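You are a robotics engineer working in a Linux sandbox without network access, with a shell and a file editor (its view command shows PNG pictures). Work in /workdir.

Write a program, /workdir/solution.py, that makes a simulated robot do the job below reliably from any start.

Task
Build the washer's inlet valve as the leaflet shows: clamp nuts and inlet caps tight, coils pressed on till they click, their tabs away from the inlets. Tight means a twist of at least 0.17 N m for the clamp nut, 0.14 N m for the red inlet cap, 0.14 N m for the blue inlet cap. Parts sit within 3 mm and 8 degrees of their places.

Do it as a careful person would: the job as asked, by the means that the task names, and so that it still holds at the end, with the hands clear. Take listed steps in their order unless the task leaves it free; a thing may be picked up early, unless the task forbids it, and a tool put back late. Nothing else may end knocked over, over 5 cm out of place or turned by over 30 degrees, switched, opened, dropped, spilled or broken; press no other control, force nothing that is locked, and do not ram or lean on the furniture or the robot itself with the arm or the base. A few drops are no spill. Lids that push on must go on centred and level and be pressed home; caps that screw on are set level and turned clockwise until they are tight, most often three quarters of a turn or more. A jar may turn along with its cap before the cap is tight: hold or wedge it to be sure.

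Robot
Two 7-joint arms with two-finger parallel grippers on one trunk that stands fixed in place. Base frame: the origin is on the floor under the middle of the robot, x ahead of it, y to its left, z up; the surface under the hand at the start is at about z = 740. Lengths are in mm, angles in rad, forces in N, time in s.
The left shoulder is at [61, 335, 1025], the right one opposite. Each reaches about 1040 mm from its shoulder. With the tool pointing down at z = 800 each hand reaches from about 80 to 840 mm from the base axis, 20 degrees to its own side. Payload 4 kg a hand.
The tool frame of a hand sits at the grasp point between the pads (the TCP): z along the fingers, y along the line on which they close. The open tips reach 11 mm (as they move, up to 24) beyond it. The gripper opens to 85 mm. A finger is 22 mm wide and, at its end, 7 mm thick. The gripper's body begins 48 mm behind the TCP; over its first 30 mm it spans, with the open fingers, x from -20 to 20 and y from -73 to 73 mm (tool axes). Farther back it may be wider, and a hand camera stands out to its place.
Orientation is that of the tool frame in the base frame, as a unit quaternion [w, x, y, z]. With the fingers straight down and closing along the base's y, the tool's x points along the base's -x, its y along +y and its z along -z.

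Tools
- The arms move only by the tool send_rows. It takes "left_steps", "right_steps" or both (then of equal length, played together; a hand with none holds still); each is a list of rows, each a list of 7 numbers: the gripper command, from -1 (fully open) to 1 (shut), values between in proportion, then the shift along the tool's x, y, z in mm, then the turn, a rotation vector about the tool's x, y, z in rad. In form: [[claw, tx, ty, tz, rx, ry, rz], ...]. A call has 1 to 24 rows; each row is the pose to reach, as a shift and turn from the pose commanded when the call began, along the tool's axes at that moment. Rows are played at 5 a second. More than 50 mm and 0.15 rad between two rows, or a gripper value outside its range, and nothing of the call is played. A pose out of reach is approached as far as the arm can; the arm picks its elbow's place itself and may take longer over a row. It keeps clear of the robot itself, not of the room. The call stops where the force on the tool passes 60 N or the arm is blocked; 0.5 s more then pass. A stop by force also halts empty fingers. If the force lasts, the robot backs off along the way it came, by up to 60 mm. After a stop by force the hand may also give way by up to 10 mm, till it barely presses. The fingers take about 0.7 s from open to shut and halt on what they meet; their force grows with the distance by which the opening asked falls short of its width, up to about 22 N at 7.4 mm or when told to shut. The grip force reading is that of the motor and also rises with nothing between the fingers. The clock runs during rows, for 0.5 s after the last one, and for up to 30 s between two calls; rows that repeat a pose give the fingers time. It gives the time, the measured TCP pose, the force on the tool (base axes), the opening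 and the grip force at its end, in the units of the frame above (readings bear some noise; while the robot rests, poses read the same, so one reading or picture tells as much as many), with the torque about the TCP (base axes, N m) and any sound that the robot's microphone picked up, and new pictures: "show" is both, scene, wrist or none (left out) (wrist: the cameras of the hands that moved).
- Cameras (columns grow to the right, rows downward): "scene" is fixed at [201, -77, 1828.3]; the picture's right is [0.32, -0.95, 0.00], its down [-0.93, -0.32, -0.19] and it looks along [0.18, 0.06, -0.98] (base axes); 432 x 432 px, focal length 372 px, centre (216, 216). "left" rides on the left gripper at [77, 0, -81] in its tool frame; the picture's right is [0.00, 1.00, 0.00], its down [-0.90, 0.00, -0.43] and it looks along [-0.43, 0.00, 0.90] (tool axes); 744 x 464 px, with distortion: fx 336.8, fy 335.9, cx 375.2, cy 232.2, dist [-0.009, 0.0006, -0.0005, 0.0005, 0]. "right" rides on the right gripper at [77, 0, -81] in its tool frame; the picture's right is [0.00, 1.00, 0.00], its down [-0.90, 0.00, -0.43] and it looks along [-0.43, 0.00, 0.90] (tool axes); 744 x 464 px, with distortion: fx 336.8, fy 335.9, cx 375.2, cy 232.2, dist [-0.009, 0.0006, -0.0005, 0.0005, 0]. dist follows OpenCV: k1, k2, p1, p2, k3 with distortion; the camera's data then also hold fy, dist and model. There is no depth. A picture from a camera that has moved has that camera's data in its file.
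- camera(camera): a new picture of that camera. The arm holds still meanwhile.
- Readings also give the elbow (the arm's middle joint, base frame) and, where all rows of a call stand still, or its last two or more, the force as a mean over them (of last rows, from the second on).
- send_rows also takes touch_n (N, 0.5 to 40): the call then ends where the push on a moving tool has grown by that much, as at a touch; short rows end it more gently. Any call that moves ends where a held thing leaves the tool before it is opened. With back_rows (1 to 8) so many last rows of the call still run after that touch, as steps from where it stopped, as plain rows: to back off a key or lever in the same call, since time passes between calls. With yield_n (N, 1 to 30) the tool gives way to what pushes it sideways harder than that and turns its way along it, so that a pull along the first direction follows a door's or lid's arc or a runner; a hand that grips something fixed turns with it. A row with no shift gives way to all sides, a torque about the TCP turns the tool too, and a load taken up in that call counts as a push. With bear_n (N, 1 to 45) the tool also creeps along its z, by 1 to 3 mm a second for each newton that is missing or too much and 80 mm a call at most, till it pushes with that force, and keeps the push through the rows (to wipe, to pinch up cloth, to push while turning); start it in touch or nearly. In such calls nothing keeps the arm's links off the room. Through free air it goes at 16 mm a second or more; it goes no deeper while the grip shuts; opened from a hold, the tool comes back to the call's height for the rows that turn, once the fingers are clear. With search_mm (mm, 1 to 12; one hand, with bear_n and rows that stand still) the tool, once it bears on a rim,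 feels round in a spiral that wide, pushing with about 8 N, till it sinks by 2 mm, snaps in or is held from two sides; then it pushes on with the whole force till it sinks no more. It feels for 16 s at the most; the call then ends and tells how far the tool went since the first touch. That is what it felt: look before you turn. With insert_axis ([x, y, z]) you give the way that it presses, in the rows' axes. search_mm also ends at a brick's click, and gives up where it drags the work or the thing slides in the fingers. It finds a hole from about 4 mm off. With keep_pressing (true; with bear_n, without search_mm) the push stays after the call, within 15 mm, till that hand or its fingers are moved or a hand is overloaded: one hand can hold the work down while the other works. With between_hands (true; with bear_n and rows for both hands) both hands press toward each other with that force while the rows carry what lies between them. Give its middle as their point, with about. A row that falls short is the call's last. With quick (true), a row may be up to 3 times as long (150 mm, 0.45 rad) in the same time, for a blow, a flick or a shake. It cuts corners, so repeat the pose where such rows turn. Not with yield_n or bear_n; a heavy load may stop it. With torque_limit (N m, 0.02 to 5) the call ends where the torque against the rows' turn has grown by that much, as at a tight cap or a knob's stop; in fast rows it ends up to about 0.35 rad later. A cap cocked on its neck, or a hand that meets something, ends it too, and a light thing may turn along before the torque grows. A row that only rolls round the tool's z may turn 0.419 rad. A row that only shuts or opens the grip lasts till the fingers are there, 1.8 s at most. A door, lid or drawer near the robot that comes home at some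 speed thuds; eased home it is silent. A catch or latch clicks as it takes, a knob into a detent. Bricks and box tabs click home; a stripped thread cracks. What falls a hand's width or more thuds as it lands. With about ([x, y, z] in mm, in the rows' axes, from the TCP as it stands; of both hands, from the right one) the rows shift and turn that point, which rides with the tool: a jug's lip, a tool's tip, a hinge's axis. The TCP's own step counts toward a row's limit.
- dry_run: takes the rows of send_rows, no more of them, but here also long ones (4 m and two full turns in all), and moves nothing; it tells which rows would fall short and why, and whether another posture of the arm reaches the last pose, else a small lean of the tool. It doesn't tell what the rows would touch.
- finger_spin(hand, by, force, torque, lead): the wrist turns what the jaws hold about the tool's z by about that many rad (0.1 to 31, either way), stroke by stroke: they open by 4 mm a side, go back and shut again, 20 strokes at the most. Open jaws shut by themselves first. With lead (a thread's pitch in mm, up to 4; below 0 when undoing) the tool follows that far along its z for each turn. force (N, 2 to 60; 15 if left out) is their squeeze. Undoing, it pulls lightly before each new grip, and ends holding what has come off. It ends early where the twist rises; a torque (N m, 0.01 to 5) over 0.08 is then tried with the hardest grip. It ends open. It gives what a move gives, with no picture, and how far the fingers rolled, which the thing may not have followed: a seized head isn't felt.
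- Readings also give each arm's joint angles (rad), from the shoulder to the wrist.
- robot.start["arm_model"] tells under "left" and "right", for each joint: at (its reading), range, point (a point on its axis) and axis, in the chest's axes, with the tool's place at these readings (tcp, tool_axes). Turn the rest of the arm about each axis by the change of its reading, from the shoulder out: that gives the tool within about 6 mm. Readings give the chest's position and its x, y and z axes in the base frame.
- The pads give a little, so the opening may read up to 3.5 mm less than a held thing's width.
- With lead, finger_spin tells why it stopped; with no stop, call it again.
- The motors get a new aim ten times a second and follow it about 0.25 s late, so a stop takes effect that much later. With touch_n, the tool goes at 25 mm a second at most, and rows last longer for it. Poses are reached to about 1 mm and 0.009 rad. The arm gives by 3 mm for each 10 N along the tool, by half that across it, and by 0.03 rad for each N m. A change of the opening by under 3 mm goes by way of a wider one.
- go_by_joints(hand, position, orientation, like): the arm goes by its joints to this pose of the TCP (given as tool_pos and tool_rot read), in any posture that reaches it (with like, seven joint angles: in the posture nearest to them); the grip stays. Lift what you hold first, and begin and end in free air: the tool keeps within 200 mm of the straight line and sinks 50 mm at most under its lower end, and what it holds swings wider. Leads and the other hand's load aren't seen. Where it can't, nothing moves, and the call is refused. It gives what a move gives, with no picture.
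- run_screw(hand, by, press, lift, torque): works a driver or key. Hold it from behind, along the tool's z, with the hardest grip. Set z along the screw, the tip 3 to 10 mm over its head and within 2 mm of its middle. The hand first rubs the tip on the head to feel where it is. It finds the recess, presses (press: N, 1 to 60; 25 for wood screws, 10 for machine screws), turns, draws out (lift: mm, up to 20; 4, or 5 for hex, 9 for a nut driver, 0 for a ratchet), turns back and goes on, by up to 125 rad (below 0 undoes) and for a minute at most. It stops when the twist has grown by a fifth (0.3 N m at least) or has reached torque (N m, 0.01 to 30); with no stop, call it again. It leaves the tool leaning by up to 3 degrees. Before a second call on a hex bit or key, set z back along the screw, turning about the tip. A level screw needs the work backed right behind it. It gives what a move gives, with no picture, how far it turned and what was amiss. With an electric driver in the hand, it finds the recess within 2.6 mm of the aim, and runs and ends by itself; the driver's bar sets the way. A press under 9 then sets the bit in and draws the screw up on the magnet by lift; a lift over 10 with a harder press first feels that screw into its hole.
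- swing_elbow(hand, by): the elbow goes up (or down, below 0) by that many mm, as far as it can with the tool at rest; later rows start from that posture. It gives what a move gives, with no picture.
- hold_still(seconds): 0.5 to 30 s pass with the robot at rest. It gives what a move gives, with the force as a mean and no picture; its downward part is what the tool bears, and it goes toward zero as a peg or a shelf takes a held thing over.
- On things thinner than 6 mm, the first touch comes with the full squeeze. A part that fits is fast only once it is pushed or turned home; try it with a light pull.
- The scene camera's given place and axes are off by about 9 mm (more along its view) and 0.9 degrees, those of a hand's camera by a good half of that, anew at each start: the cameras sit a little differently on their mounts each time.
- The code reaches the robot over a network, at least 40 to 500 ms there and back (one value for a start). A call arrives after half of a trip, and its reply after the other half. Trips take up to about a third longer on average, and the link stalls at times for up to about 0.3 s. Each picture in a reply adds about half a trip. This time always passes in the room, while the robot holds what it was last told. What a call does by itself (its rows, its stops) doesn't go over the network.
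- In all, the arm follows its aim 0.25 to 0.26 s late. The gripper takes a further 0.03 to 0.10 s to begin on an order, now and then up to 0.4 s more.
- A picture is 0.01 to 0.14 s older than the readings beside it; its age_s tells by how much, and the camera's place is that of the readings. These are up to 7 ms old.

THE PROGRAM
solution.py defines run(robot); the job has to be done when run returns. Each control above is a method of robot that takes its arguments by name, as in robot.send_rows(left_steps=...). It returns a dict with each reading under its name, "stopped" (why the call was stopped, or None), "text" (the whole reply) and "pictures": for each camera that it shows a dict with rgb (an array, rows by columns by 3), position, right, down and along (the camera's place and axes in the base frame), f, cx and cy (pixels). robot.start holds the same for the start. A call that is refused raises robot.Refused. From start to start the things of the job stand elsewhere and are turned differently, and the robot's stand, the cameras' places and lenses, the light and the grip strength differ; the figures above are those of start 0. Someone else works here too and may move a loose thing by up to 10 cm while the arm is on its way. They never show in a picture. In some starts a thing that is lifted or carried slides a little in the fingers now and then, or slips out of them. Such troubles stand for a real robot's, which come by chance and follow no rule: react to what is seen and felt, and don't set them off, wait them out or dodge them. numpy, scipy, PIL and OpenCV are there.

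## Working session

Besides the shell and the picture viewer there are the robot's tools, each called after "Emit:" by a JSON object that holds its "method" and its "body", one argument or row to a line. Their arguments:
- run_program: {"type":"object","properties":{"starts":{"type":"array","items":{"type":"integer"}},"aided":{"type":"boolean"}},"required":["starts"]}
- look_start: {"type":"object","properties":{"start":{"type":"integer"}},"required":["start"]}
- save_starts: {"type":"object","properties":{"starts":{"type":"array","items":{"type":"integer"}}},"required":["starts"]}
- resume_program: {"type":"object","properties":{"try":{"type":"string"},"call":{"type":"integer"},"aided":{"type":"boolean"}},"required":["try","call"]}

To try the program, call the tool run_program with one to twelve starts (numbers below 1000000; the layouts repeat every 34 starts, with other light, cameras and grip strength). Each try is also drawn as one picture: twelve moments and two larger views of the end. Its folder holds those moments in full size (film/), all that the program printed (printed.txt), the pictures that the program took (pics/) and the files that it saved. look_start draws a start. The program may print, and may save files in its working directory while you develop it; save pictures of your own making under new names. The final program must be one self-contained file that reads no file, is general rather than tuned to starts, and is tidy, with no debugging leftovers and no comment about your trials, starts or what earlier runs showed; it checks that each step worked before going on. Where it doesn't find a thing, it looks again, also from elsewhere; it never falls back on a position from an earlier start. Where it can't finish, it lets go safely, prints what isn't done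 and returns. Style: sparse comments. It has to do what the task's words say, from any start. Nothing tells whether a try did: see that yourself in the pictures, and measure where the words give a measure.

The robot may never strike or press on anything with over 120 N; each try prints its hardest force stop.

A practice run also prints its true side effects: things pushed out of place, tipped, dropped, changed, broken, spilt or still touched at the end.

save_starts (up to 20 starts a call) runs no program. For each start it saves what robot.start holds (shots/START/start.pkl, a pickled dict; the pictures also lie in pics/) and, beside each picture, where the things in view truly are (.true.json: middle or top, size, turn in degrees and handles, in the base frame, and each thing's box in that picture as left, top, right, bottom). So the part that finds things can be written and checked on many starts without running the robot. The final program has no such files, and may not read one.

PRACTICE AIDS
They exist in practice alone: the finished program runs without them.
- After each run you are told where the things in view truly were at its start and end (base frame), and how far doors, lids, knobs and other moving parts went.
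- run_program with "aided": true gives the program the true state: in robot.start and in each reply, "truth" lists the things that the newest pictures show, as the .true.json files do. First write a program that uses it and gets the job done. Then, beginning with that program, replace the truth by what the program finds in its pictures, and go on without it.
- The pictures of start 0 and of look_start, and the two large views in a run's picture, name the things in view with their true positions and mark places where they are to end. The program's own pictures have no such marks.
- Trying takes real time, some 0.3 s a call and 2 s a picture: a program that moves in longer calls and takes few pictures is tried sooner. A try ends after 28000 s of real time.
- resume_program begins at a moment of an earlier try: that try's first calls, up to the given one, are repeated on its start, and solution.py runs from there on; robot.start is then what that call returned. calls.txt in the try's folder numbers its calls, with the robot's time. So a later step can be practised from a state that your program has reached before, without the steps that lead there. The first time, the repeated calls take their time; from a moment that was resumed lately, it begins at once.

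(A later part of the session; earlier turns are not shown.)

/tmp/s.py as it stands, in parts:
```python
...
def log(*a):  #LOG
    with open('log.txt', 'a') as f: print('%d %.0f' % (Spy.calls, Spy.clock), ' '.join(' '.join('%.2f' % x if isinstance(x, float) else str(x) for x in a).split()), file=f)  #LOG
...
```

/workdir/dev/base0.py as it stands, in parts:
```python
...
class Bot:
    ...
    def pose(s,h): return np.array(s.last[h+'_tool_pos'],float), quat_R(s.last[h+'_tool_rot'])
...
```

Emit:
{"method": "run_program", "body": {
  "starts": [0,11,19,4],
  "aided": true
}}

```text
start 0: the program ran to its end; ended at 1731 s after 783 calls; force stops 0; side effects: none; picture: runs/014_start0/film.png
truly, at the start (base frame, mm): rubber diaphragm middle [456.0, 376.0, 746.0], turned -55.0 degrees; steel plunger middle [447.0, 326.0, 752.0], turned 0.0 degrees; plunger guide middle [448.0, 281.0, 774.0], turned -110.0 degrees; steel plunger middle [441.0, 90.0, 764.0], turned -115.0 degrees; plunger guide middle [542.0, 338.0, 762.0], turned -122.0 degrees; rubber diaphragm middle [626.0, 109.0, 758.0], turned -52.0 degrees; steel plunger middle [659.0, 199.0, 752.0], turned 114.0 degrees; plunger guide middle [320.0, 104.0, 767.0], turned -109.0 degrees; retainer plate middle [390.0, -40.0, 758.0], turned -90.0 degrees; filter screen middle [663.0, -340.0, 752.0], turned 78.0 degrees; filter screen middle [636.0, -136.0, 764.0], turned -44.0 degrees; red solenoid coil middle [400.0, -424.0, 753.0], turned 176.0 degrees; green solenoid coil middle [330.0, -415.0, 753.0], turned -167.0 degrees; blue solenoid coil middle [323.0, -324.0, 753.0], turned -105.0 degrees; clamp nut middle [547.0, -305.0, 762.0], turned 113.0 degrees; red inlet cap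 middle [634.0, -228.0, 768.0], turned -116.0 degrees
truly, at the end (base frame, mm): plunger guide middle [560.0, -40.0, 818.0], turned -108.0 degrees; plunger guide middle [560.0, -87.0, 818.0], turned -137.0 degrees; plunger guide middle [560.0, 8.0, 818.0], turned -139.0 degrees; retainer plate middle [560.0, -40.0, 804.0], turned -90.0 degrees; filter screen middle [503.0, 0.0, 798.0], turned -14.0 degrees; red solenoid coil middle [566.0, 8.0, 824.0], turned -89.0 degrees; green solenoid coil middle [566.0, -40.0, 824.0], turned -88.0 degrees; blue solenoid coil middle [566.0, -88.0, 824.0], turned -94.0 degrees; clamp nut middle [560.0, -135.0, 820.0], turned -111.0 degrees; red inlet cap middle [502.0, 0.0, 800.0], turned 55.0 degrees; clamp nut middle [560.0, 55.0, 820.0], turned 65.0 degrees; blue inlet cap middle [502.0, -80.0, 800.0], turned -76.0 degrees
green coil: the green coil was not caught as meant
The valve is built.

start 11: the program ran to its end; ended at 602 s after 410 calls; force stops 0; side effects: none; picture: runs/014_start11/film.png
truly, at the start (base frame, mm): rubber diaphragm middle [452.0, 461.0, 746.0], turned -120.0 degrees; steel plunger middle [598.0, 327.0, 764.0], turned -58.0 degrees; plunger guide middle [346.0, 392.0, 774.0], turned 19.0 degrees; rubber diaphragm middle [460.0, 264.0, 758.0], turned 79.0 degrees; steel plunger middle [401.0, 375.0, 764.0], turned 26.0 degrees; plunger guide middle [534.0, 395.0, 774.0], turned 90.0 degrees; rubber diaphragm middle [523.0, 220.0, 758.0], turned 123.0 degrees; steel plunger middle [442.0, -65.0, 764.0], turned -72.0 degrees; plunger guide middle [661.0, 90.0, 762.0], turned 1.0 degrees; retainer plate middle [390.0, 60.0, 758.0], turned -90.0 degrees; filter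 screen middle [446.0, -160.0, 764.0], turned -159.0 degrees; filter screen middle [533.0, -206.0, 764.0], turned -173.0 degrees; red solenoid coil middle [518.0, -149.0, 765.0], turned 96.0 degrees; green solenoid coil middle [415.0, -332.0, 753.0], turned -122.0 degrees; blue solenoid coil middle [545.0, -256.0, 765.0], turned -108.0 degrees; clamp nut middle [323.0, -306.0, 750.0], turned 97.0 degrees
truly, at the end (base frame, mm): plunger guide middle [560.0, 12.0, 818.0], turned 19.0 degrees; plunger guide middle [561.0, 59.0, 818.0], turned 89.0 degrees; plunger guide middle [561.0, 108.0, 818.0], turned 1.0 degrees; retainer plate middle [438.0, 118.0, 758.0], turned -89.0 degrees; filter screen middle [446.0, -160.0, 764.0], turned -159.0 degrees; filter screen middle [533.0, -206.0, 764.0], turned -173.0 degrees; red solenoid coil middle [518.0, -149.0, 765.0], turned 96.0 degrees; green solenoid coil middle [415.0, -332.0, 753.0], turned -122.0 degrees; blue solenoid coil middle [545.0, -256.0, 765.0], turned -108.0 degrees; clamp nut middle [323.0, -306.0, 750.0], turned 97.0 degrees; red inlet cap middle [591.0, -171.0, 768.0], turned -68.0 degrees; clamp nut middle [633.0, -4.0, 762.0], turned -24.0 degrees; blue inlet cap middle [346.0, -116.0, 768.0], turned -107.0 degrees
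retainer plate: the retainer plate is no longer where it was seen
retainer plate: no hold on the retainer plate
retainer plate: no hold on the retainer plate
retainer plate: no hold on the retainer plate
retainer plate: no hold on the retainer plate
retainer plate: no hold on the retainer plate
retainer plate: no hold on the retainer plate
Not fitted: retainer plate, clamp nut, clamp nut, red coil, green coil, blue coil, filter screen, filter screen, red inlet cap, blue inlet cap

start 19: the program ran to its end; ended at 2430 s after 1003 calls; force stops 0; side effects: none; picture: runs/014_start19/film.png
truly, at the start (base frame, mm): rubber diaphragm middle [698.0, 141.0, 752.0], turned 115.0 degrees; steel plunger middle [548.0, 289.0, 764.0], turned 11.0 degrees; plunger guide middle [709.0, 216.0, 762.0], turned 154.0 degrees; rubber diaphragm middle [380.0, 322.0, 752.0], turned 118.0 degrees; steel plunger middle [728.0, 54.0, 752.0], turned -129.0 degrees; plunger guide middle [491.0, 419.0, 752.0], turned -148.0 degrees; rubber diaphragm middle [569.0, 372.0, 752.0], turned 178.0 degrees; steel plunger middle [536.0, 232.0, 764.0], turned -27.0 degrees; plunger guide middle [619.0, 420.0, 762.0], turned 81.0 degrees; retainer plate middle [482.0, 38.0, 758.0], turned -92.0 degrees; filter screen middle [366.0, 70.0, 751.0], turned 85.0 degrees; filter screen middle [478.0, -324.0, 764.0], turned 173.0 degrees; red solenoid coil middle [684.0, -229.0, 765.0], turned 15.0 degrees; green solenoid coil middle [377.0, -126.0, 761.0], turned -130.0 degrees; blue solenoid coil middle [530.0, -300.0, 765.0], turned -179.0 degrees; clamp nut middle [586.0, -189.0, 762.0], turned -43.0 degrees
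truly, at the end (base frame, mm): plunger guide middle [610.0, 58.0, 818.0], turned 154.0 degrees; plunger guide middle [610.0, -38.0, 818.0], turned 168.0 degrees; plunger guide middle [610.0, 10.0, 818.0], turned 81.0 degrees; retainer plate middle [610.0, 10.0, 804.0], turned -90.0 degrees; filter screen middle [552.0, 51.0, 798.0], turned -32.0 degrees; red solenoid coil middle [616.0, 58.0, 824.0], turned -98.0 degrees; green solenoid coil middle [616.0, 11.0, 824.0], turned -83.0 degrees; blue solenoid coil middle [616.0, -37.0, 824.0], turned -87.0 degrees; clamp nut middle [610.0, 105.0, 820.0], turned -88.0 degrees; red inlet cap middle [552.0, 50.0, 800.0], turned -79.0 degrees; blue inlet cap middle [552.0, -30.0, 800.0], turned -127.0 degrees
diaphragm: stopped in row 8 (left hand): the held thing left the tool; the commanded pose is now the measured one
clamp nut: the clamp nut is no longer where it was seen
The valve is built.

start 4: the program ran to its end; ended at 3112 s after 1719 calls; force stops 0; side effects: none; picture: runs/014_start4/film.png
truly, at the start (base frame, mm): rubber diaphragm middle [470.0, 226.0, 758.0], turned 101.0 degrees; steel plunger middle [455.0, 360.0, 752.0], turned 103.0 degrees; plunger guide middle [374.0, 133.0, 774.0], turned -176.0 degrees; rubber diaphragm middle [398.0, 272.0, 758.0], turned 28.0 degrees; steel plunger middle [328.0, 214.0, 752.0], turned 66.0 degrees; plunger guide middle [541.0, 332.0, 762.0], turned 119.0 degrees; rubber diaphragm middle [664.0, 234.0, 746.0], turned -107.0 degrees; steel plunger middle [550.0, 237.0, 764.0], turned -100.0 degrees; plunger guide middle [663.0, 0.0, 766.0], turned -52.0 degrees; retainer plate middle [361.0, -144.0, 758.0], turned 90.0 degrees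; filter screen middle [534.0, -341.0, 764.0], turned 102.0 degrees; filter screen middle [402.0, -302.0, 764.0], turned -40.0 degrees; red solenoid coil middle [429.0, -71.0, 765.0], turned -94.0 degrees; green solenoid coil middle [663.0, -90.0, 753.0], turned -121.0 degrees; blue solenoid coil middle [538.0, -218.0, 765.0], turned -16.0 degrees; clamp nut middle [611.0, -428.0, 750.0], turned 14.0 degrees
truly, at the end (base frame, mm): plunger guide middle [560.0, -40.0, 818.0], turned -174.0 degrees; plunger guide middle [560.0, -88.0, 818.0], turned 105.0 degrees; plunger guide middle [560.0, 8.0, 818.0], turned 104.0 degrees; retainer plate middle [560.0, -41.0, 804.0], turned 90.0 degrees; red solenoid coil middle [566.0, 8.0, 824.0], turned -90.0 degrees; green solenoid coil middle [566.0, -40.0, 824.0], turned -89.0 degrees; blue solenoid coil middle [566.0, -88.0, 824.0], turned -87.0 degrees; clamp nut middle [560.0, 55.0, 820.0], turned 6.0 degrees; red inlet cap middle [502.0, 0.0, 800.0], turned -123.0 degrees; clamp nut middle [561.0, -135.0, 820.0], turned 85.0 degrees; blue inlet cap middle [502.0, -80.0, 800.0], turned 18.0 degrees
green coil: the green coil does not stay on its foot
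green coil: the green coil does not stay on its foot
green coil: the green coil does not stay on its foot
green coil: the green coil does not stay on its foot
green coil: the green coil does not stay on its foot
green coil: the green coil does not stay on its foot
The valve is built.
```

```bash
cd /workdir/runs && sed 's/\[ /[/g; s/\. / /g; s/\.\]/]/g; s/ \]/]/g' 014_start0/log.txt | cut -c1-175 | head -c 17000
```

```text
0 0 valve [530.1 -39.8 752] 0.580668
15 28 calibrate left [6 0.1 0.3] [1.1 5.4 0.3] 0.78
30 50 calibrate right [5.6 0.1 0.3] [-0.5 0.5 3.4] 0.68
30 50 leaflet [195.5 -5.7 -12] 6.21 0.5207144
106 115 survey 24 19 of 19 MB 290
106 115 == seat 0 diaphragm
112 154 measure diaphragm [91 148.4 6.2] tilt 1 sc 694 fit 0.53 lead 271 last 0.50 shift [-0.3 -0.7 0.6] TRUE-est [-0.3 -0.3 -0.5] tilt 0
116 162 grasp left gap 23.90 of 23.80 err [0.5 1.2 0.6] lean 0 F [0.6 -0.4 1] rest None
120 166 held diaphragm share 0.79 shift [0.1 -0 -0.8] [-1.8 -0 -0] gap 23.90 TRUE-est [0 0.4 -0.3] tilt 1
128 175 touch diaphragm [0 0.3 1] entry 3.20 F [-0.4 -0.9 0.6]
129 177 press 5 {} [0.2 0.3 0.9] F [-0.2 0.2 5.1] None
133 182 verify diaphragm share 0.80 [-0.1 0.4 0] [-0.1 -0.1 -0] TRUE-est [0 0.5 0.1] tilt 0
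133 182 == seat 1 diaphragm
140 194 measure diaphragm [113.4 374.6 -5.5] tilt 1 sc 677 fit 0.52 lead 294 last 0.53 shift [0.3 -0.9 0.9] TRUE-est [-0.5 -0.6 -0.7] tilt 0
144 202 grasp left gap 24.10 of 23.80 err [0.2 -0 0.5] lean 0 F [-0.8 -0.2 0] rest None
148 208 held diaphragm share 0.77 shift [0.7 -0 -1.3] [-1.4 0.8 0] gap 24.10 TRUE-est [-0.3 -0 -0.5] tilt 0
156 216 touch diaphragm [-0.3 0.6 2.8] entry 3.20 F [-0.4 -0.2 -0.2]
157 218 press 5 {} [0 0.4 0.8] F [-0.1 -1 4.3] None
161 223 verify diaphragm share 0.84 [0.2 0.3 0] [-0.1 -0.1 -0] TRUE-est [-0.2 0.5 0.1] tilt 0
161 223 == seat 2 diaphragm
167 233 measure diaphragm [-77.1 416.7 -5.7] tilt 1 sc 692 fit 0.53 lead 287 last 0.52 shift [0.5 0 0.8] TRUE-est [-0.8 -0.6 -0.6] tilt 0
171 241 grasp left gap 24.20 of 23.80 err [-0.4 0.9 1.1] lean 0 F [0.2 -1.1 1.8] rest None
175 246 held diaphragm share 0.77 shift [-0.3 -0 -1.1] [-0.7 -1.2 -0] gap 24.20 TRUE-est [0.1 0.7 -0.4] tilt 2
181 253 touch diaphragm [-0.5 0.1 0.7] entry 3.20 F [-0.6 0.6 0.7]
182 255 press 5 {} [-0.3 -0.1 0.6] F [-1.3 1.7 5] None
186 260 verify diaphragm share 0.83 [-0.1 0.2 0] [-0.1 -0.1 -0] TRUE-est [-0.5 -0.5 0.1] tilt 0
186 260 == seat 3 plunger
192 269 measure plunger [-94.3 130.2 11] tilt 179 sc 180 fit 0.46 lead 2 last 0.39 shift [-0.4 0.1 -0.8] TRUE-est [-0.2 -0.1 0.7] tilt 0
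196 276 grasp left gap 7.90 of 8 err [0.2 0.6 0.2] lean 0 F [-0.2 -0.4 0.3] rest None
200 280 held plunger share 0.86 shift [-0.2 -0 0.2] [1.8 1.8 0] gap 7.90 TRUE-est [-0.4 -0.2 1.2] tilt 1
207 287 touch plunger [-0.2 -0.2 3.4] entry 5.20 F [-0.3 0.1 -0.2]
208 289 press 5 {} [0.5 -0.8 3] F [-0.8 0.7 3.3] None
209 306 press 6 {'search_mm': 2.5} [-1.7 0.1 -3] F [4.7 -1.1 6.1] None
213 311 verify plunger share 0.90 [-0.2 -0 0] [-0.1 -0.1 0] TRUE-est [-1 -0.5 -0.1] tilt 0
213 311 == seat 4 plunger
219 320 measure plunger [124.3 238.3 -0.9] tilt 0 sc 109 fit 0.29 lead 1 last 0.31 shift [-0.3 -1.2 -0.7] TRUE-est [-0.1 -0.4 0.6] tilt 0
223 327 grasp left gap 7.80 of 8 err [0.9 -0.5 1.5] lean 0 F [1.3 0.8 2.1] rest None
227 332 held plunger share 0.84 shift [-0.3 -0 0.1] [-0 2 -0] gap 7.80 TRUE-est [-0.2 -0.3 0.7] tilt 0
235 341 touch plunger [0.2 -0.6 3.6] entry 5.20 F [-0.7 0.1 0.4]
236 342 press 5 {} [0.6 -0.8 3.1] F [-2.1 0.4 6.3] None
237 359 press 6 {'search_mm': 2.5} [-0.9 -0.6 -2.5] F [-1.5 0 7.8] None
241 364 verify plunger share 0.88 [-0.6 -0.3 0] [-0.1 -0.1 0] TRUE-est [-0.2 -0.5 -0.1] tilt 0
241 364 == seat 5 plunger
247 372 measure plunger [-86.9 366.5 -1.7] tilt 1 sc 110 fit 0.29 lead 2 last 0.25 shift [-0.2 0.1 -1.5] TRUE-est [-0.2 -0.4 1.4] tilt 0
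251 380 grasp left gap 7.90 of 8 err [-0.5 0.7 0.6] lean 0 F [0.1 -0.1 0.1] rest None
256 387 held plunger share 0.83 shift [-0.5 -0 0.2] [-3.2 0 0] gap 7.90 TRUE-est [0.5 -0.4 0.5] tilt 0
264 396 touch plunger [0.1 -0.6 3] entry 5.20 F [-0.1 0.6 1.2]
265 397 press 5 {} [0.3 -0.7 2.7] F [-2.3 2 5] None
266 414 press 6 {'search_mm': 2.5} [-1.3 -1.1 -2.8] F [1.7 -1.4 6.7] None
270 419 verify plunger share 0.87 [-0.8 -0.2 0] [-0.1 -0.1 0] TRUE-est [-1.5 -0.5 -0.1] tilt 0
270 419 == seat 6 plunger guide
280 435 measure plunger guide [-215.4 144.4 14.2] tilt 24 sc 973 fit 0.66 lead 768 last 0.64 shift [-0.2 0.4 -0.3] TRUE-est [-0.9 0.4 0.5] tilt 25
284 444 grasp left gap 12.50 of 13.00 err [-0.1 -0.8 0.1] lean 6 F [0.3 0.2 -0.3] rest 0
288 449 held plunger guide share 0.85 shift [-0.6 -0 -0.1] [-0.1 2.3 -0] gap 12.50 TRUE-est [-0.1 0.4 -0.1] tilt 1
296 460 set down plunger guide left 0.34 [-140.1 165.6 0.3]
308 483 measure plunger guide [-140.6 165.9 21.4] tilt 0 sc 1270 fit 0.77 lead 1257 last 0.77 shift [-0.4 0.1 -0.3] TRUE-est [0.3 0.5 0.3] tilt 0
312 491 grasp left gap 12.90 of 13.00 err [0.1 0.7 -0.4] lean 0 F [-0.5 -0.4 0.1] rest None
316 495 held plunger guide share 0.76 shift [-0.3 -0 0.8] [0.5 0.9 -0] gap 12.30 TRUE-est [0.1 0.2 0.8] tilt 1
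324 505 touch plunger guide [-0.1 0.1 6.1] entry 15.30 F [0.2 -0.5 -0.3]
325 507 press 5 {} [0.6 0.5 -0.5] F [-0.3 -0.2 4.9] None
329 511 verify plunger guide share 0.83 [0.8 0.8 -0] [0.2 0.1 0] TRUE-est [1 0.5 0.6] tilt 0
329 511 == seat 7 plunger guide
335 521 measure plunger guide [-86.6 321.4 21.2] tilt 0 sc 1239 fit 0.76 lead 1195 last 0.77 shift [-0.3 -0.1 -0.4] TRUE-est [0.2 -0.3 0.5] tilt 0
339 528 grasp left gap 12.90 of 13.00 err [-0.5 -0.2 -0.6] lean 0 F [-1.2 -0.3 0.3] rest None
343 533 held plunger guide share 0.84 shift [-0.3 -0 0.9] [0.3 0.5 -0] gap 12.90 TRUE-est [0.5 -0.1 1] tilt 0
351 543 touch plunger guide [0.4 0.1 5.8] entry 15.30 F [0.5 0 0.6]
352 545 press 5 {} [0.7 -0.4 -0.5] F [-1.2 0.5 5.2] None
356 550 verify plunger guide share 0.85 [0.6 0 -0] [0.1 0.2 -0] TRUE-est [0.8 -0.5 0.6] tilt 0
356 550 == seat 8 plunger guide
362 559 measure plunger guide [7.7 377.8 9.2] tilt 0 sc 1064 fit 0.65 lead 1025 last 0.74 shift [-0.3 -0.7 -0.4] TRUE-est [0.2 -0.2 0.5] tilt 0
366 567 grasp left gap 13.20 of 13.00 err [0.9 1 0.4] lean 0 F [0.1 0.2 0.7] rest None
370 573 held plunger guide share 0.80 shift [0.1 -0 0.5] [0.4 0.7 -0] gap 13.20 TRUE-est [-0.3 0.5 1.2] tilt 0
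378 583 touch plunger guide [0.2 -0.1 6.5] entry 15.30 F [0.2 0.5 1.3]
379 584 press 5 {} [0.4 -0.3 -0.4] F [-0.8 0.3 5.8] None
383 589 verify plunger guide share 0.83 [0.7 0.2 0] [0.2 0.1 -0] TRUE-est [0.5 -0.5 0.6] tilt 0
383 589 == seat 9 retainer plate
391 603 measure retainer plate [-145.6 0.5 6] tilt 2 sc 9204 fit 0.75 lead 0 last 0.82 shift [-0 0.4 -0.1] TRUE-est [-0.5 -0.1 -0.3] tilt 0
395 611 grasp right gap 40.70 of 40.80 err [-0.3 1.2 0.4] lean 0 F [0 -0.3 0.7] rest None
399 615 held retainer plate share 0.00 shift [-0 0 0] [0 0 0] gap 40.70 TRUE-est [0 -0.7 -0.5] tilt 0
408 628 touch retainer plate [-0.3 0.1 0.4] entry 28.55 F [0.2 -0.1 -2.2]
409 630 press 5 {} [-0.1 0.2 0.4] F [-2.6 -0.2 2.5] None
413 635 verify retainer plate share 0.90 [-0.4 0.4 -0] [0 -0 -0] TRUE-est [0.1 -0.4 -0.6] tilt 0
413 635 == seat 10 clamp nut
419 645 measure clamp nut [-178.1 -175.8 9.6] tilt 2 sc 748 fit 0.71 lead 407 last 0.73 shift [0.4 0.3 -0.2] TRUE-est [-0.9 0.4 0.1] tilt 0
423 652 grasp right gap 24.30 of 24.80 err [-0.6 -0.8 -0] lean 0 F [0 0.3 0.3] rest None
427 657 held clamp nut share 0.73 shift [-1.5 -0 2] [0.5 0 -0] gap 24.30 TRUE-est [1 1.1 2.6] tilt 0
435 666 touch clamp nut [0.4 0.3 3.3] entry 5.30 F [-0.5 0.4 -0.8]
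436 668 press 5 {} [0.5 0.1 2.4] F [-1.5 -1.3 4] None
437 674 ! send_rows stopped in row 6 (right hand): it sank and bears again, or is held from two sides; the commanded pose is now the measured one None
437 674 press 6 {'search_mm': 2.5} [-0.4 -0.8 -2.8] F [-0.2 -0.1 0.6] None
438 736 spin -1.10 15.71 6 37.70 [0.4 0 -0.2]
439 807 spin -2.70 15.71 6 37.70 [0.1 -0.5 0.1]
440 870 spin -4.30 8.45 7 37.70 [0.8 -0.6 -0.7]
441 883 ! finger_spin the twist at the wrist rose to the torque asked for None
441 883 spin -4.30 0.49 2 36.70 [-0.5 1.4 -0.1]
443 886 verify clamp nut share 0.70 [0.5 -0.1 -0] [0 0 -0] TRUE-est [0.4 -0.4 -0.2] tilt 0
443 886 == seat 11 clamp nut
449 895 measure clamp nut [10.9 -265 9] tilt 1 sc 805 fit 0.76 lead 343 last 0.75 shift [0.4 -0.1 -0.7] TRUE-est [-1.4 -0.4 0.7] tilt 0
453 902 grasp right gap 24.50 of 24.80 err [-0.4 -0.2 0.6] lean 0 F [0.8 0.5 -0.1] rest None
458 909 held clamp nut share 0.85 shift [-1.6 -0 2.8] [-1.8 1.8 -0] gap 24.50 TRUE-est [1.8 0.9 2.3] tilt 0
466 918 touch clamp nut [0.1 0.4 2.1] entry 5.30 F [0.3 0.9 -0.6]
467 920 press 5 {} [-0.6 -0.2 -2.9] F [-2.8 -3.2 5.6] None
468 982 spin -4.40 15.88 6 37.40 [0.2 -0.1 1.3]
469 1054 spin -7.90 15.71 6 37.40 [-0.6 -1.2 0.5]
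470 1102 ! finger_spin the twist at the wrist rose to the torque asked for None
470 1102 spin -9.20 6.49 5 36.30 [-0.3 0.8 0.1]
472 1104 verify clamp nut share 0.75 [-0 0.2 -0] [-0 -0 -0] TRUE-est [-0.1 -0.4 -0.2] tilt 0
472 1104 == seat 12 red coil
482 1121 measure red coil [-131.1 -383.8 1.9] tilt 91 sc 993 fit 0.55 lead 273 last 0.49 shift [-0.1 0.3 0.5] TRUE-est [-1.2 -0.2 0.1] tilt 90
486 1129 grasp right gap 28.60 of 30.00 err [-1.4 0.2 -0.2] lean 8 F [0.8 -1.1 0.6] rest 90
490 1135 held red coil share 0.49 shift [-0.1 -0 1] [1.5 -0.3 0] gap 28.60 TRUE-est [0.6 -0.2 1.2] tilt 89
498 1146 set down red coil left -1.38 [-138.3 -284.5 13.3]
510 1166 measure red coil [-124.7 -283.9 13.9] tilt 89 sc 1213 fit 0.74 lead 165 last 0.69 shift [0.7 0.7 0.6] TRUE-est [-1.1 0.1 0.2] tilt 90
514 1174 grasp right gap 29.10 of 30.00 err [0.2 0.6 -0.1] lean 6 F [0 0.1 0] rest 90
518 1177 held red coil share 0.74 shift [-0.4 -0 0.9] [-0.4 0.1 0] gap 29.10 TRUE-est [0.5 -0.3 1.3] tilt 91
526 1188 set down red coil left -1.50 [-138.1 -285.8 13.2]
538 1207 measure red coil [-124.4 -285.4 13.9] tilt 89 sc 1192 fit 0.73 lead 168 last 0.68 shift [0.7 0.4 0.7] TRUE-est [-1.2 0.5 0.2] tilt 90
542 1216 measure red coil [-124.4 -285.4 14] tilt 90 sc 1172 fit 0.70 lead 172 last 0.64 shift [0.1 -0 0.1] TRUE-est [-1.2 0.5 0.1] tilt 90
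546 1224 grasp right gap 29.50 of 30.00 err [0.3 -0.1 0.7] lean 54 F [1.3 -0.6 1.7] rest 0
551 1232 held red coil share 0.67 shift [-0.8 -0 1.1] [0.4 -0.2 -0] gap 29.50 TRUE-est [0.4 0.2 0.6] tilt 1
559 1243 set down red coil left 0.52 [-126.2 -284.7 0.5]
570 1257 measure red coil [-123.9 -284 13.5] tilt 1 sc 1474 fit 0.75 lead 85 last 0.75 shift [2.3 0.7 0.5] TRUE-est [-1.1 -0.4 -0.7] tilt 0
574 1265 grasp right gap 30.30 of 30 err [0.9 -0.4 0.5] lean 0 F [-0.2 -0.3 -0.5] rest None
579 1275 held red coil share 0.73 shift [-1 -0 0.6] [-0 0.2 -0] gap 30.30 TRUE-est [-0.4 -0.1 0.9] tilt 1
588 1287 ! send_rows stopped in row 3 (right hand): the force on the tool changed by as much as was asked; the commanded pose now lies on the row's line, as far along as the t
588 1287 touch red coil [1.2 -0.1 -0.2] entry 28.30 F [3.3 -0.1 -1.5]
589 1289 press 5 {} [1.1 -0.1 -0.2] F [3.7 -2.4 3.9] None
590 1291 press 9 {} [1.1 -0 -0.2] F [-0.1 -3.9 6.7] None
591 1293 press 14 {} [1 -0.2 -1.2] F [-1.3 -4 12.8] None
592 1295 press 22 {} [1.4 -0 -9.8] F [-1.3 -5.2 21] None
596 1300 verify red coil share 0.76 [0.6 -0.4 -0] [-0.2 0 -0.7] TRUE-est [0.3 -0.4 0.2] tilt 0
596 1300 == seat 13 green coil
603 1313 measure green coil [-208.4 -368.4 1.2] tilt 1 sc 843 fit 0.48 lead 111 last 0.30 shift [0.2 0.6 0.2] TRUE-est [-1.2 -0 -0.5] tilt 0
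607 1320 grasp right gap 0.00 of 30 err [0.7 -0.5 -0.8] lean 0 F [0.1 -0.2 -0.8] rest None
608 1322 SETBACK the green coil was not caught as meant
618 1335 seek green coil [-182.8 -417.4 0.9] tilt 0 sc 871 fit 0.44 lead 104
625 1344 measure green coil [-182.9 -417.6 1.1] tilt 0 sc 568 fit 0.29 lead 82 last 0.33 shift [-0.2 -0.2 0.2] TRUE-est [-1.6 0.1 -0.5] tilt 0
629 1352 grasp right gap 30.10 of 30 err [0.2 0.1 1.2] lean 0 F [0.7 -0.2 0] rest None
633 1357 held green coil share 0.79 shift [-0.9 -0 0.4] [0 -0 0] gap 30.10 TRUE-est [-0.8 -0.6 0.5] tilt 0
641 1366 touch green coil [0.3 -0.2 25.5] entry 28.30 F [1.9 0.4 -0.9]
642 1367 press 5 {} [-0.1 -0.3 16] F [3.4 2 0.1] None
643 1371 ! send_rows stopped in row 6 (right hand): it sank and bears again, or is held from two sides; the commanded pose is now the measured one snap
643 1371 press 6 {'search_mm': 2.5} [1 -0.2 -0.3] F [1.3 0.5 -0.6] snap
646 1375 verify green coil share 0.74 [0.7 -0.3 -0] [0.2 0.1 1] TRUE-est [0.1 -0.4 0.2] tilt 0
646 1375 == seat 14 blue coil
652 1384 measure blue coil [-219.3 -282.4 1.5] tilt 1 sc 726 fit 0.43 lead 62 last 0.59 shift [-0 0.7 0.6] TRUE-est [-1.2 0.4 -0.9] tilt 0
656 1391 grasp right gap 29.90 of 30 err [0.6 0.2 -0.5] lean 0 F [-0.3 -0.5 -0.8] rest None
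660 1396 held blue coil share 0.74 shift [-0.7 -0 0.1] [-0 -0.4 -0] gap 29.90 TRUE-est [0.5 -0.6 0.8] tilt 0
668 1405 touch blue coil [-0.3 0.3 25.9] entry 28.30 F [-0.2 0.3 -0.2]
669 1406 press 5 {} [-0.4 0.2 13.7] F [-0.5 -0.5 -0.4] None
670 1409 ! send_rows stopped in row 6 (right hand): it sank and bears again, or is held from two sides; the commanded pose is now the measured one snap
670 1409 press 6 {'search_mm': 2.5} [-0.7 -0.2 0.3] F [0.3 1.1 -0.1] snap
673 1413 verify blue coil share 0.84 [0.2 0.1 0] [0 -0.2 -2.6] TRUE-est [-0 -0.4 0.2] tilt 0
673 1413 == seat 15 filter screen
679 1424 measure filter screen [99.8 -96.3 12.5] tilt 1 sc 514 fit 0.56 lead 361 last 0.52 shift [-0.2 -0.3 0.5] TRUE-est [-0.4 -0.6 -0.8] tilt 0
683 1432 grasp right gap 6.70 of 6.80 err [-0.4 0.1 -0.9] lean 0 F [1.1 0 -0.2] rest None
687 1436 held filter screen share 0.86 shift [-0.5 0 0.6] [-0 0.5 0] gap 6.70 TRUE-est [0.6 0.2 1] tilt 1
695 1446 touch filter screen [0.3 -0.9 -0.4] entry 11.00 F [-0.1 0 -0.1]
696 1448 press 5 {} [0.6 -0.6 -0.5] F [-1.4 -0.9 5.1] None
700 1453 verify filter screen share 0.81 [0.2 -0.1 -0] [0 -0.1 -0] TRUE-est [1.2 -0.3 -0.1] tilt 0
700 1453 == seat 16 filter screen
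706 1463 measure filter screen [126.8 -300.2 0.7] tilt 2 sc 639 fit 0.70 lead 390 last 0.76 shift [0.1 -0.1 0.7] TRUE-est [-1.5 -0.8 -1] tilt 0
710 1470 grasp right gap 7.10 of 6.80 err [-0.4 -0.2 0.7] lean 0 F [-0.7 0.5 -0.1] rest None
714 1475 held filter screen share 0.79 shift [-0.9 -0 0.3] [-0.6 1 0] gap 7.10 TRUE-est [0.7 -0 1.2] tilt 0
722 1485 touch filter screen [0.1 0.1 -0.2] entry 11.00 F [-0.8 -1.4 -0.1]
723 1487 press 5 {} [0 0.1 -0.2] F [-1.1 -1.1 3.8] None
727 1492 verify filter screen share 0.76 [0 0.4 0] [0 -0 -0] TRUE-est [0 0.7 -0.1] tilt 0
727 1492 == seat 17 red inlet cap
733 1502 measure red inlet cap [98.1 -188.5 15.7] tilt 3 sc 1646 fit 0.81 lead 81 last 0.76 shift [0.8 -0.4 -0.3] TRUE-est [-1.3 -0.4 0] tilt 0
737 1510 grasp right gap 34.70 of 34.40 err [0.4 -0.1 -0.3] lean 0 F [-0.3 0.1 -0.6] rest None
741 1514 held red inlet cap share 0.84 shift [0.7 -0 -1] [1.7 -3 0] gap 34.70 TRUE-est [-1.2 -0.4 -0.7] tilt 0
749 1524 touch red inlet cap [0.7 0.1 1] entry 10.10 F [1.1 0.1 1.6]
750 1526 press 5 {} [0.6 0.1 1] F [1.4 -2.2 5.2] None
751 1589 spin -3.80 15.53 6 52.40 [1 0.4 -0.1]
752 1611 ! finger_spin the twist at the wrist rose to the torque asked for None
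752 1611 spin -3.60 0.04 2 51.40 [0.4 0.5 0]
754 1614 verify red inlet cap share 0.66 [1.2 0.3 0] [0.1 -0.8 -0] TRUE-est [0.2 -0.3 -0.1] tilt 0
754 1614 == seat 18 blue inlet cap
760 1623 measure blue inlet cap [4.3 -410.7 3.5] tilt 4 sc 1762 fit 0.86 lead 180 last 0.88 shift [-0 0.2 -0.5] TRUE-est [-1.6 -0.7 0.2] tilt 0
764 1630 grasp right gap 34.50 of 34.40 err [-0.3 -0.2 -0.4] lean 0 F [-0.5 -0.3 -0.1] rest None
768 1635 held blue inlet cap share 0.77 shift [0.9 -0 -1] [-3.1 1.8 0] gap 34.50 TRUE-est [-0.7 -0.1 -0.7] tilt 0
776 1645 touch blue inlet cap [0 -0.3 1.5] entry 10.10 F [1.1 0.5 0]
777 1647 press 5 {} [0 -0.3 1.4] F [-1.5 -0.5 5.5] None
778 1721 ! finger_spin the twist at the wrist rose to the torque asked for None
778 1721 spin -3.30 15.39 7 51.60 [-0.4 0.1 -0.5]
780 1724 verify blue inlet cap share 0.60 [-0.2 -0.5 0] [-0.5 -0.1 -0] TRUE-est [0 -0.3 -0.1] tilt 0
783 1730 end 89.46 MB 291
```

View /workdir/runs/014_start0/film.png

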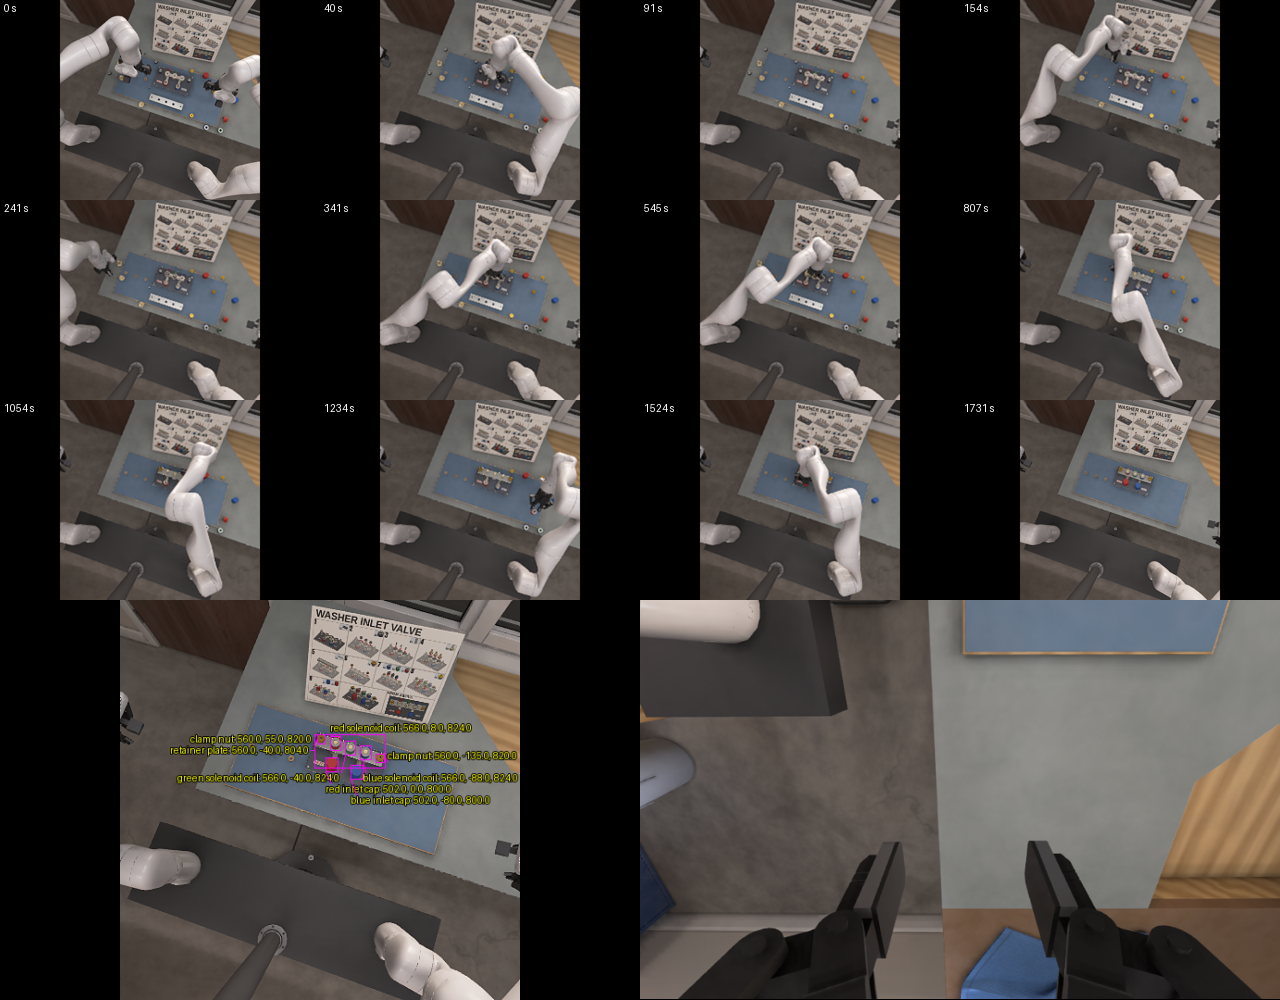

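```bash
cd /workdir/runs && cat > ../dev/lg.sh <<'EOF'
#!/bin/bash
# lg.sh run pattern [maxbytes] [width]
grep -E -- "$2" /workdir/runs/$1/log.txt | sed 's/\[ /[/g; s/\. / /g; s/\.\]/]/g; s/ \]/]/g; s/-0\([] ]\)/0\1/g; s/; the commanded pose.*one//; s/TRUE-est/T/; s/ None$//' | cut -c1-${4:-150} | head -c ${3:-4000}
EOF
chmod +x ../dev/lg.sh; for d in 014*; do stat -c '%w %y %n' $d/log.txt | cut -c12-19,48-55,72-; done
echo; ../dev/lg.sh 014_start11 '^(38[0-9]|39[0-9]|40[0-9]) ' 1500; echo; ../dev/lg.sh 014_start19 'SETB|seek|survey|! |rest [19]|set down' 3000; echo;  ../dev/lg.sh 014_start4 'green' 2500
```

```text
20:58:2421:37:37 014_start0/log.txt
20:58:2521:10:20 014_start11/log.txt
20:58:2521:47:53 014_start19/log.txt
20:58:2622:01:57 014_start4/log.txt

383 545 measure retainer plate [-97.7 58 4.8] tilt 3 sc 8247 fit 0.70 lead 0 last 0.68 shift [0.5 0 -1.2] T [-0.9 -0.5 1.1] tilt 0
383 545 SETBACK no hold on the retainer plate
389 555 measure retainer plate [-97.8 57.5 5.9] tilt 2 sc 8647 fit 0.72 lead 0 last 0.74 shift [-0.1 -0.4 -0.2] T [-0.8 0 0] tilt 0
389 555 SETBACK no hold on the retainer plate
395 566 measure retainer plate [-98 57.5 6] tilt 2 sc 8581 fit 0.72 lead 0 last 0.71 shift [-0.2 0 0] T [-0.6 0 -0.1] tilt 0
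395 566 SETBACK no hold on the retainer plate
401 579 measure retainer plate [-98.1 57.6 5.4] tilt 1 sc 8639 fit 0.72 lead 0 last 0.75 shift [-0.2 0.1 -0.7] T [-0.5 -0.1 0.5] tilt 0
401 579 SETBACK no hold on the retainer plate
407 592 measure retainer plate [-98.4 57.8 5.2] tilt 1 sc 8516 fit 0.71 lead 0 last 0.70 shift [-0.3 0.2 -0.8] T [-0.1 -0.3 0.7] tilt 0
407 592 SETBACK no hold on the retainer plate

104 149 survey 24 19 of 19 MB 292
130 230 set down diaphragm left 0.92 [39.7 178.8 0.9]
160 296 ! send_rows stopped in row 6 (left hand): it sank and bears again, or is held from two sides
177 329 grasp left gap 23.30 of 23.80 err [0.7 0.3 -0.8] lean 0 F [0 0 0.9] rest 90
189 349 set down diaphragm left -0.56 [27.2 281.5 11.2]
208 388 ! send_rows stopped in row 8 (left hand): the held thing left the tool
208 388 SETBACK stopped in row 8 (left hand): the held thing left the tool
219 406 seek diaphragm [14.1 303.3 11.5] tilt 89 sc 596 fit 0.67 lead 11
246 459 set down diaphragm left -0.38 [39.6 286 -0.3]
276 520 ! send_rows stopped in row 6 (left hand): it sank and bears again, or is held from two sides
306 576 set down diaphragm left 0.78 [-125.7 286 0.8]
362 682 set down plunger left -0.22 [39.4 181.5 -0.6]
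525 977 set down plunger guide left -0.51 [-109.3 283.5 -0.5]
611 1138 set down clamp nut left -0.94 [-126 -120.3 -0.9]
625 1168 SETBACK the clamp nut is no longer where it was seen
637 1191 seek clamp nut [-98 -206.1 9.8] tilt 0 sc 604 fit 0.67 lead 315
660 1241 ! send_rows stopped in row 6 (left hand): it sank and bears again, or is held from two sides
663 1428 ! finger_spin the twist at the wrist rose to the torque asked for
693 1660 ! finger_spin the twist at the wrist rose to the torque asked for
720 1714 ! send_rows stopped in row 2 (right hand): the force on the tool changed by as much as was asked; the commanded pose now lies on the row's li
756 1779 set down green coil left 1.38 [-124.8 -135.2 1.4]
784 1834 ! send_rows stopped in row 22 (right hand): the force on the tool changed by as much as was asked; the commanded pose now lies on the row's l
817 1897 ! send_rows stopped in row 6 (right hand): it sank and bears again, or is held from two sides snap
847 1956 set down filter screen left 1.29 [-125.7 59.2 1.3]
936 2226 ! finger_spin the twist at the wrist rose to the torque asked for
967 2289 set down blue inlet cap left 3.09 [-121.8 -286.2 3.1]
997 2345 ! send_rows stopped in row 6 (right hand): it sank and bears again, or is held from two sides
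998 2419 ! finger_spin the twist at the wrist rose to the torque asked for

573 1202 == seat 13 green coil
582 1215 measure green coil [129.7 -46 2.4] tilt 91 sc 947 fit 0.50 lead 346 last 0.45 shift [-0.1 -0.2 0.2] T [0 -0.4 0.2] tilt 90
590 1228 held green coil share 0.64 shift [-0.1 0 0.8] [1 -0.4 0] gap 29.50 T [-0.4 0.1 0.7] tilt 89
598 1239 set down green coil left -1.05 [34.1 169.5 13.5]
611 1259 measure green coil [40.5 180.9 14] tilt 90 sc 864 fit 0.43 lead 115 last 0.36 shift [-0.1 0.2 0.5] T [0 0.6 -0.3] tilt 90
614 1262 measure green coil [40.4 180.8 13.9] tilt 91 sc 910 fit 0.45 lead 132 last 0.53 shift [0 -0.1 0] T [0.1 0.7 -0.4] tilt 90
622 1274 held green coil share 0.76 shift [-0.2 0 0.8] [2 -0.4 0] gap 29.00 T [-0.4 0.8 -0.1] tilt 89
630 1284 set down green coil left -1.24 [39.9 166.5 13.5]
642 1306 measure green coil [39.8 179.4 13.8] tilt 91 sc 1019 fit 0.53 lead 150 last 0.54 shift [-0.1 0 0.3] T [0 0.3 -0.1] tilt 90
650 1317 held green coil share 0.68 shift [-0.1 0 0.7] [1.8 -0.4 0] gap 28.70 T [0 0.6 0] tilt 89
657 1326 set down green coil left -1.46 [40.4 166.5 13.2]
669 1348 measure green coil [40.4 179.6 13.8] tilt 91 sc 1006 fit 0.52 lead 162 last 0.52 shift [0.1 0.1 0.5] T [0.4 0.1 -0.1] tilt 90
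677 1359 held green coil share 0.67 shift [0.1 0 0.9] [1.7 -0.4 0] gap 28.70 T [0.5 0.2 0.4] tilt 89
685 1369 set down green coil left -1.46 [40.6 167.7 13.2]
697 1391 measure green coil [40.5 180.5 13.9] tilt 91 sc 1009 fit 0.52 lead 167 last 0.53 shift [-0.1 -0.2 0.7] T [0.3 0.2 -0.3] tilt 90
705 1402 held green coil share 0.69 shift [0.1 0 0.6] [1.5 -0.3 0] gap 29.00 T [-0.7 -0.1 -0.4] tilt 89
712 1412 set down green coil left -1.61 [39.7 166.8 13.1]
714 1416 SETBACK the green coil does not stay on its foot
725 1435 measure green coil [39.4 180 13.7] tilt 91 sc 989 fit 0.51 lead 146 last 0.50 shift [-0.4 0.2 0.6] T [0.4 -0.3 -0.1] tilt 90
733 1446 held green coil share 0.69 shift [-0.1 0 0.6] [1.9 -0.4 0] gap 28.70 T [0.3 0.4 0.3] tilt 89
741 1456 set down green coil left -1.43 [40 167.1 13.3]
753 1478 measure green coil [40.4 179.9 13.7] tilt 91 sc 1010 fit 0.52 lead 156 last 0.53 shift [0.3 -0.1 0.4] T [-0.6 0.8 0] tilt 90
761 1489 held green coil share 0.64 shift [0.1 0 0.5] [1.9 -0.4 0] gap 28.90 T [-0.1 0.7 1] tilt 89
769 1500 set down green coil left -1.30 [39 167.4 13.4]
781 1521 measure green coil [39.1 180.4 13.8] tilt 91 sc 1013 fit 0.52 lead 163 last 0.52 shift [0.1 0 0.4] T [-0.3 0.4 -0.1] tilt 90
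789 1532 held green coil share 0.66 shift [-0.1 0 0.7] [1.6 -0.4 0] gap 28.80 T [-0.5 0.9 0.5] tilt 8
```

```bash
cd /workdir/runs && for s in 11 19 4; do echo "-- $s"; ../dev/lg.sh 014_start$s ' held | touch ' 99000 | grep -v 'green coil share' | sed 's/share //; s/shift //; s/entry.*//; s/gap [0-9.]* //; s/plunger guide/guide/; s/filter //; s/clamp //; s/inlet //' | cut -d' ' -f3- | tr '\n' ';' | sed 's/;held/\n/g; s/;touch [a-z ]*/ | /g' | head -c 3300; echo; done
```

```text
-- 11
held diaphragm 0.76 [-0.2 0 -0.5] [0.7 -1.3 0] T [0 0.3 0.5] tilt 1 | [0.3 0.2 2.1] 
 diaphragm 0.80 [-0.6 0 -0.2] [-0.7 -1.3 0] T [0.4 -0.4 -0.2] tilt 0 | [0.3 0.1 2.2] 
 diaphragm 0.83 [-0.2 0 -0.4] [-0.7 -1.2 0] T [-0.6 -0.1 -0.1] tilt 1 | [0.3 0.7 0.4] 
 plunger 0.79 [-0.4 0 0.4] [-2.7 0 0] T [0.4 0.6 -0.3] tilt 0 | [0.4 -0.1 2.5] 
 plunger 0.69 [-0.3 0 -0.1] [1.7 0 0] T [-0.8 -0.1 0.8] tilt 0 | [0.1 -0.1 0] 
 plunger 0.96 [-0.3 0 0.2] [1.8 3.1 0] T [0.1 -0.2 1.1] tilt 0 | [-0.2 0.4 -0.2] 
 guide 0.85 [-0.4 0 0] [-0.4 -0.6 0] T [-0.4 0.3 0.4] tilt 0 | [0.5 0.4 0.5] 
 guide 0.79 [-0.7 0 1] [-0.1 -0.1 0] T [0.3 -0.3 2] tilt 0 | [0.2 -0.4 -0.5] 
 guide 0.78 [-0.2 0 0.2] [-0.1 -0.2 0] T [0.3 -0.5 0.9] tilt 0 | [-0.1 0.2 -0.2] ;
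-- 19
held diaphragm 0.84 [0.7 0 -0.6] [0.2 -2.4 0] T [0.2 0.2 -0.1] tilt 2
 diaphragm 0.78 [-0.6 0 0.1] [-0.4 0.4 0] T [0.2 0.4 0.4] tilt 0 | [0.4 -1.1 2.8] ;! send_rows stopped in row 6 (left hand): it sank and bears again, or is held from two sides
 diaphragm 0.78 [0.3 0 -0.2] [0 1.7 0] T [0.1 -0.1 0.1] tilt 90;! send_rows stopped in row 8 (left hand): the held thing left the tool;SETBACK stopped in row 8 (left hand): the held thing left the tool
 diaphragm 0.89 [-1.3 0 -0.5] [0 1 0] T [1 0.5 1.5] tilt 0
 diaphragm 0.79 [-0.1 0 -0.4] [-0.7 0.4 0] T [0.5 -0.1 -0.1] tilt 0 | [0.8 -0.4 2.1] ;! send_rows stopped in row 6 (left hand): it sank and bears again, or is held from two sides
 diaphragm 0.72 [0.5 0 -1.2] [-0.1 1.1 0] T [-0.9 -0.9 -0.6] tilt 1
 diaphragm 0.79 [-0.1 0 0] [0.6 -0.3 0] T [0.5 0.1 0] tilt 1 | [-0.4 -0.3 0.1] 
 plunger 0.84 [-0.6 0 0.4] [0 -3.1 0] T [0.5 0.4 1.1] tilt 0
 plunger 0.84 [0.3 0 0.3] [0 0.3 0] T [-0.6 0.9 1.2] tilt 0 | [0.1 0 -0.6] 
 plunger 0.77 [0.3 0 0.2] [1.3 2.2 0] T [-0.2 0.1 0.1] tilt 0 | [-0.1 -0.4 -0.1] 
 plunger 0.78 [0 0 0.4] [0 -2.6 0] T [-0.2 0 1.1] tilt 1 | [0.4 -0.6 2.4] 
 guide 0.76 [-0.2 0 0.3] [-0.8 -1.3 0] T [0 0.1 0.6] tilt 0 | [0.4 0.6 0.8] 
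 guide 0.88 [0.1 0 0.1] [-1.5 -2.6 0] T [1.1 0.4 0.6] tilt 0 | [0.8 -0.5 1.4] 
 guide 0.66 [-0.5 0 0.6] [0 -2.5 0] T [0.5 1.3 1] tilt 3
 guide 0.85 [-0.6 0 0.2] [3 -1.7 0] T [1.4 -0.2 0.7] tilt 0 | [1.1 0.3 0.6] 
 retainer plate 0.77 [0.2 0 0.2] [0.2 0 0] T [-0.2 -0.2 0.2] tilt 1 | [-0.5 -0.8 0] 
 nut 0.89 [-1.6 0 1.6] [2.3 0 0] T [1.1 0.8 2.4] tilt 0
 nut 0.89 [-1.9 0 2.7] [-1.5 -1.5 0] T [2 -1 2.3] tilt 0 | [0 0.1 2] ;! send_rows stopped in row 6 (left hand): it sank and bears again, or is held from two sides
 nut 0.72 [-0.7 0 3.8] [2.9 0 0] T [1 191.5 -24.2] tilt 0 | [0.2 -0.6 -0.4] 
 red coil 0.79 [-0.5 0 -0.1] [0 0 0] T [-1.1 -0.8 1.2] tilt 1 | [1.1 -0.2 0.2]  | [0.9 -0.3 0.2] 
 blue coil 0.83 [-1.1 0 0.1] [0 -0.1 0] T [-0.8 -0.2 0.9] tilt 0 | [1.1 0.5 18.6] ;! send_rows stopped in row 6 (right hand): it sank and bears again, or is held from two sides snap
 screen 0.85 [0 0 0.1] [0 -0.8 0] T [-0.4 -0.4 0.3] tilt 0
 screen 0.79 [-0.4 0 0.3] [0.8 0 0] T [0.4 0.5 0.9] tilt 1 | [0.6 -0.3 0.2] 
 screen 0.77 [-0.6 0 0.2] [-1.3 0 0] T [1.1 0.1 1.2] tilt 2 | [-0.3 -0.4 0.3] 
 red cap 0.83 [1.1 0 -1.5] [-3.4 0.9 0] gap 34.50 | [1.5 0.2 8.4] 
 blue cap 0.90 [1.9 0 -2.9] [-0.1 -1 0] gap 33.90
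 blue cap 0.88 [1.3 0 -1.9] [0 -3.4 0] gap 33.30 | [1.1 0.2 9.9] ;! send_rows stopped in row 6 (right hand): it sank and bears again, or is held from two sides;
-- 4
held diaphragm 0.77 [-0.3 0 -0.9] [-1.6 -0.4 0] T [0.1 -0.1 -1.3] tilt 0 | [0.3 -0.1 0.7] 
 diaphragm 0.77 [0 0 -0.9] [-0.4 -1.5 0] T [0.5 0.5 -0.7] tilt 1 | [0.1 -0.2 0.7] 
 diaphragm 0.79 [0.1 0 -0.8] [-0.7 -1.2 0] T [0.1 -0.1 -0.7] tilt 0 | [0.2 0 0.8] 
 plunger 0.87 [-0.5 0 0.6] [1.8 1.9 0] T [0.4 -0.1 0.4] tilt 0 | [0.5 -0.7 2.2] 
 plunger 0.80 [-0.2 0 0.6] [-2.6 1.5 0] T [1 -0.4 1] tilt 1 | [0.5 0.1 2.4] 
 plunger 0.67 [0.1 0 0.8] [-1.6 1.6 0] T [1.1 -0.8 1.2] tilt 1 | [1.3 0.4 3.1] 
 guide 0.80 [-0.7 0 0.5] [0 0 0] T [-0.2 1.1 1.1] tilt 0
 guide 0.80 [0.1 0 0.2] [1.5 0 0] T [-0.4 0.4 0.2] tilt 0 | [0.6 -0.7 0.4] 
 guide 0.76 [-0.1 0 0.6] [0.6 1 0] T [-0.1 0.4 -0.1] tilt 1 | [-0.4 -0.3 0.1] 
 guide 0.75 [0.1 0 0.5] [0.8 1.4 0] T [-0.4 0.2 0.3] tilt 0 | [0.7 0.4 0] 
 retainer plate 0.00 [0 0 0] [0 0 0] T [-0.2 -0.5 -0.7] tilt 0 | [-0.1 0.3 24.6] 
 nut 0.88 [-0.8 0 1.2] [0.8 -0.5 0] T [2.1 0.1 0.9] tilt 91
 nut 0.73 [-3.2 0 4.1] [0.3 -3.5 0] T [-0.6 0 5.5] tilt 4
 nut 0.88 [-1.7 0 2.4] [2.6 0 0] T [1 1.3 2.6] tilt 1 | [-0.4 -0.2 1.2] 
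 nut 0.83 [-1.7 0 2.6] [0.5 -1.7 0] T [2.5 192.1 -24.7] tilt 0 | [-0.9 0.1 1.4] 
 red coil 0.78 [-0.5 0 0.5] [0 -0.2 0] T [1.1 0.5 1.1] tilt 1 | [0 0.2 0.1]  | [0.8 0.1 0.2] 
 blue coil 0.73 [-0.8 0 0.5] [0 0 0] T [0.7 0.7 1.1] tilt 0 | [0 -0.1 25.3] ;! send_rows stopped in row 6 (right hand): it sank and bears again, or is held from two sides snap
 screen 0.67 [-0.5 0 0.3] [0 1.3 0] T [0.7 0.5 0.6] tilt 1 | [-0.3 0.1 -0.6] 
 screen 0.84 [-0.7 0 0.3] [0.1 -0.1 0] T [0.4 0.5 0.5] tilt 1 | [-0.6 0.1 -0.5] 
 red cap 0.78 [1.3 0 -1] [1.8 -3 0] gap 35.00 | [0.8 -0.1 8.2] 
 blue cap 0.83 [0.9 0 -0.8] [-3 1.8 0] gap 33.80 | [0.9 0.4 7.9] ;
```

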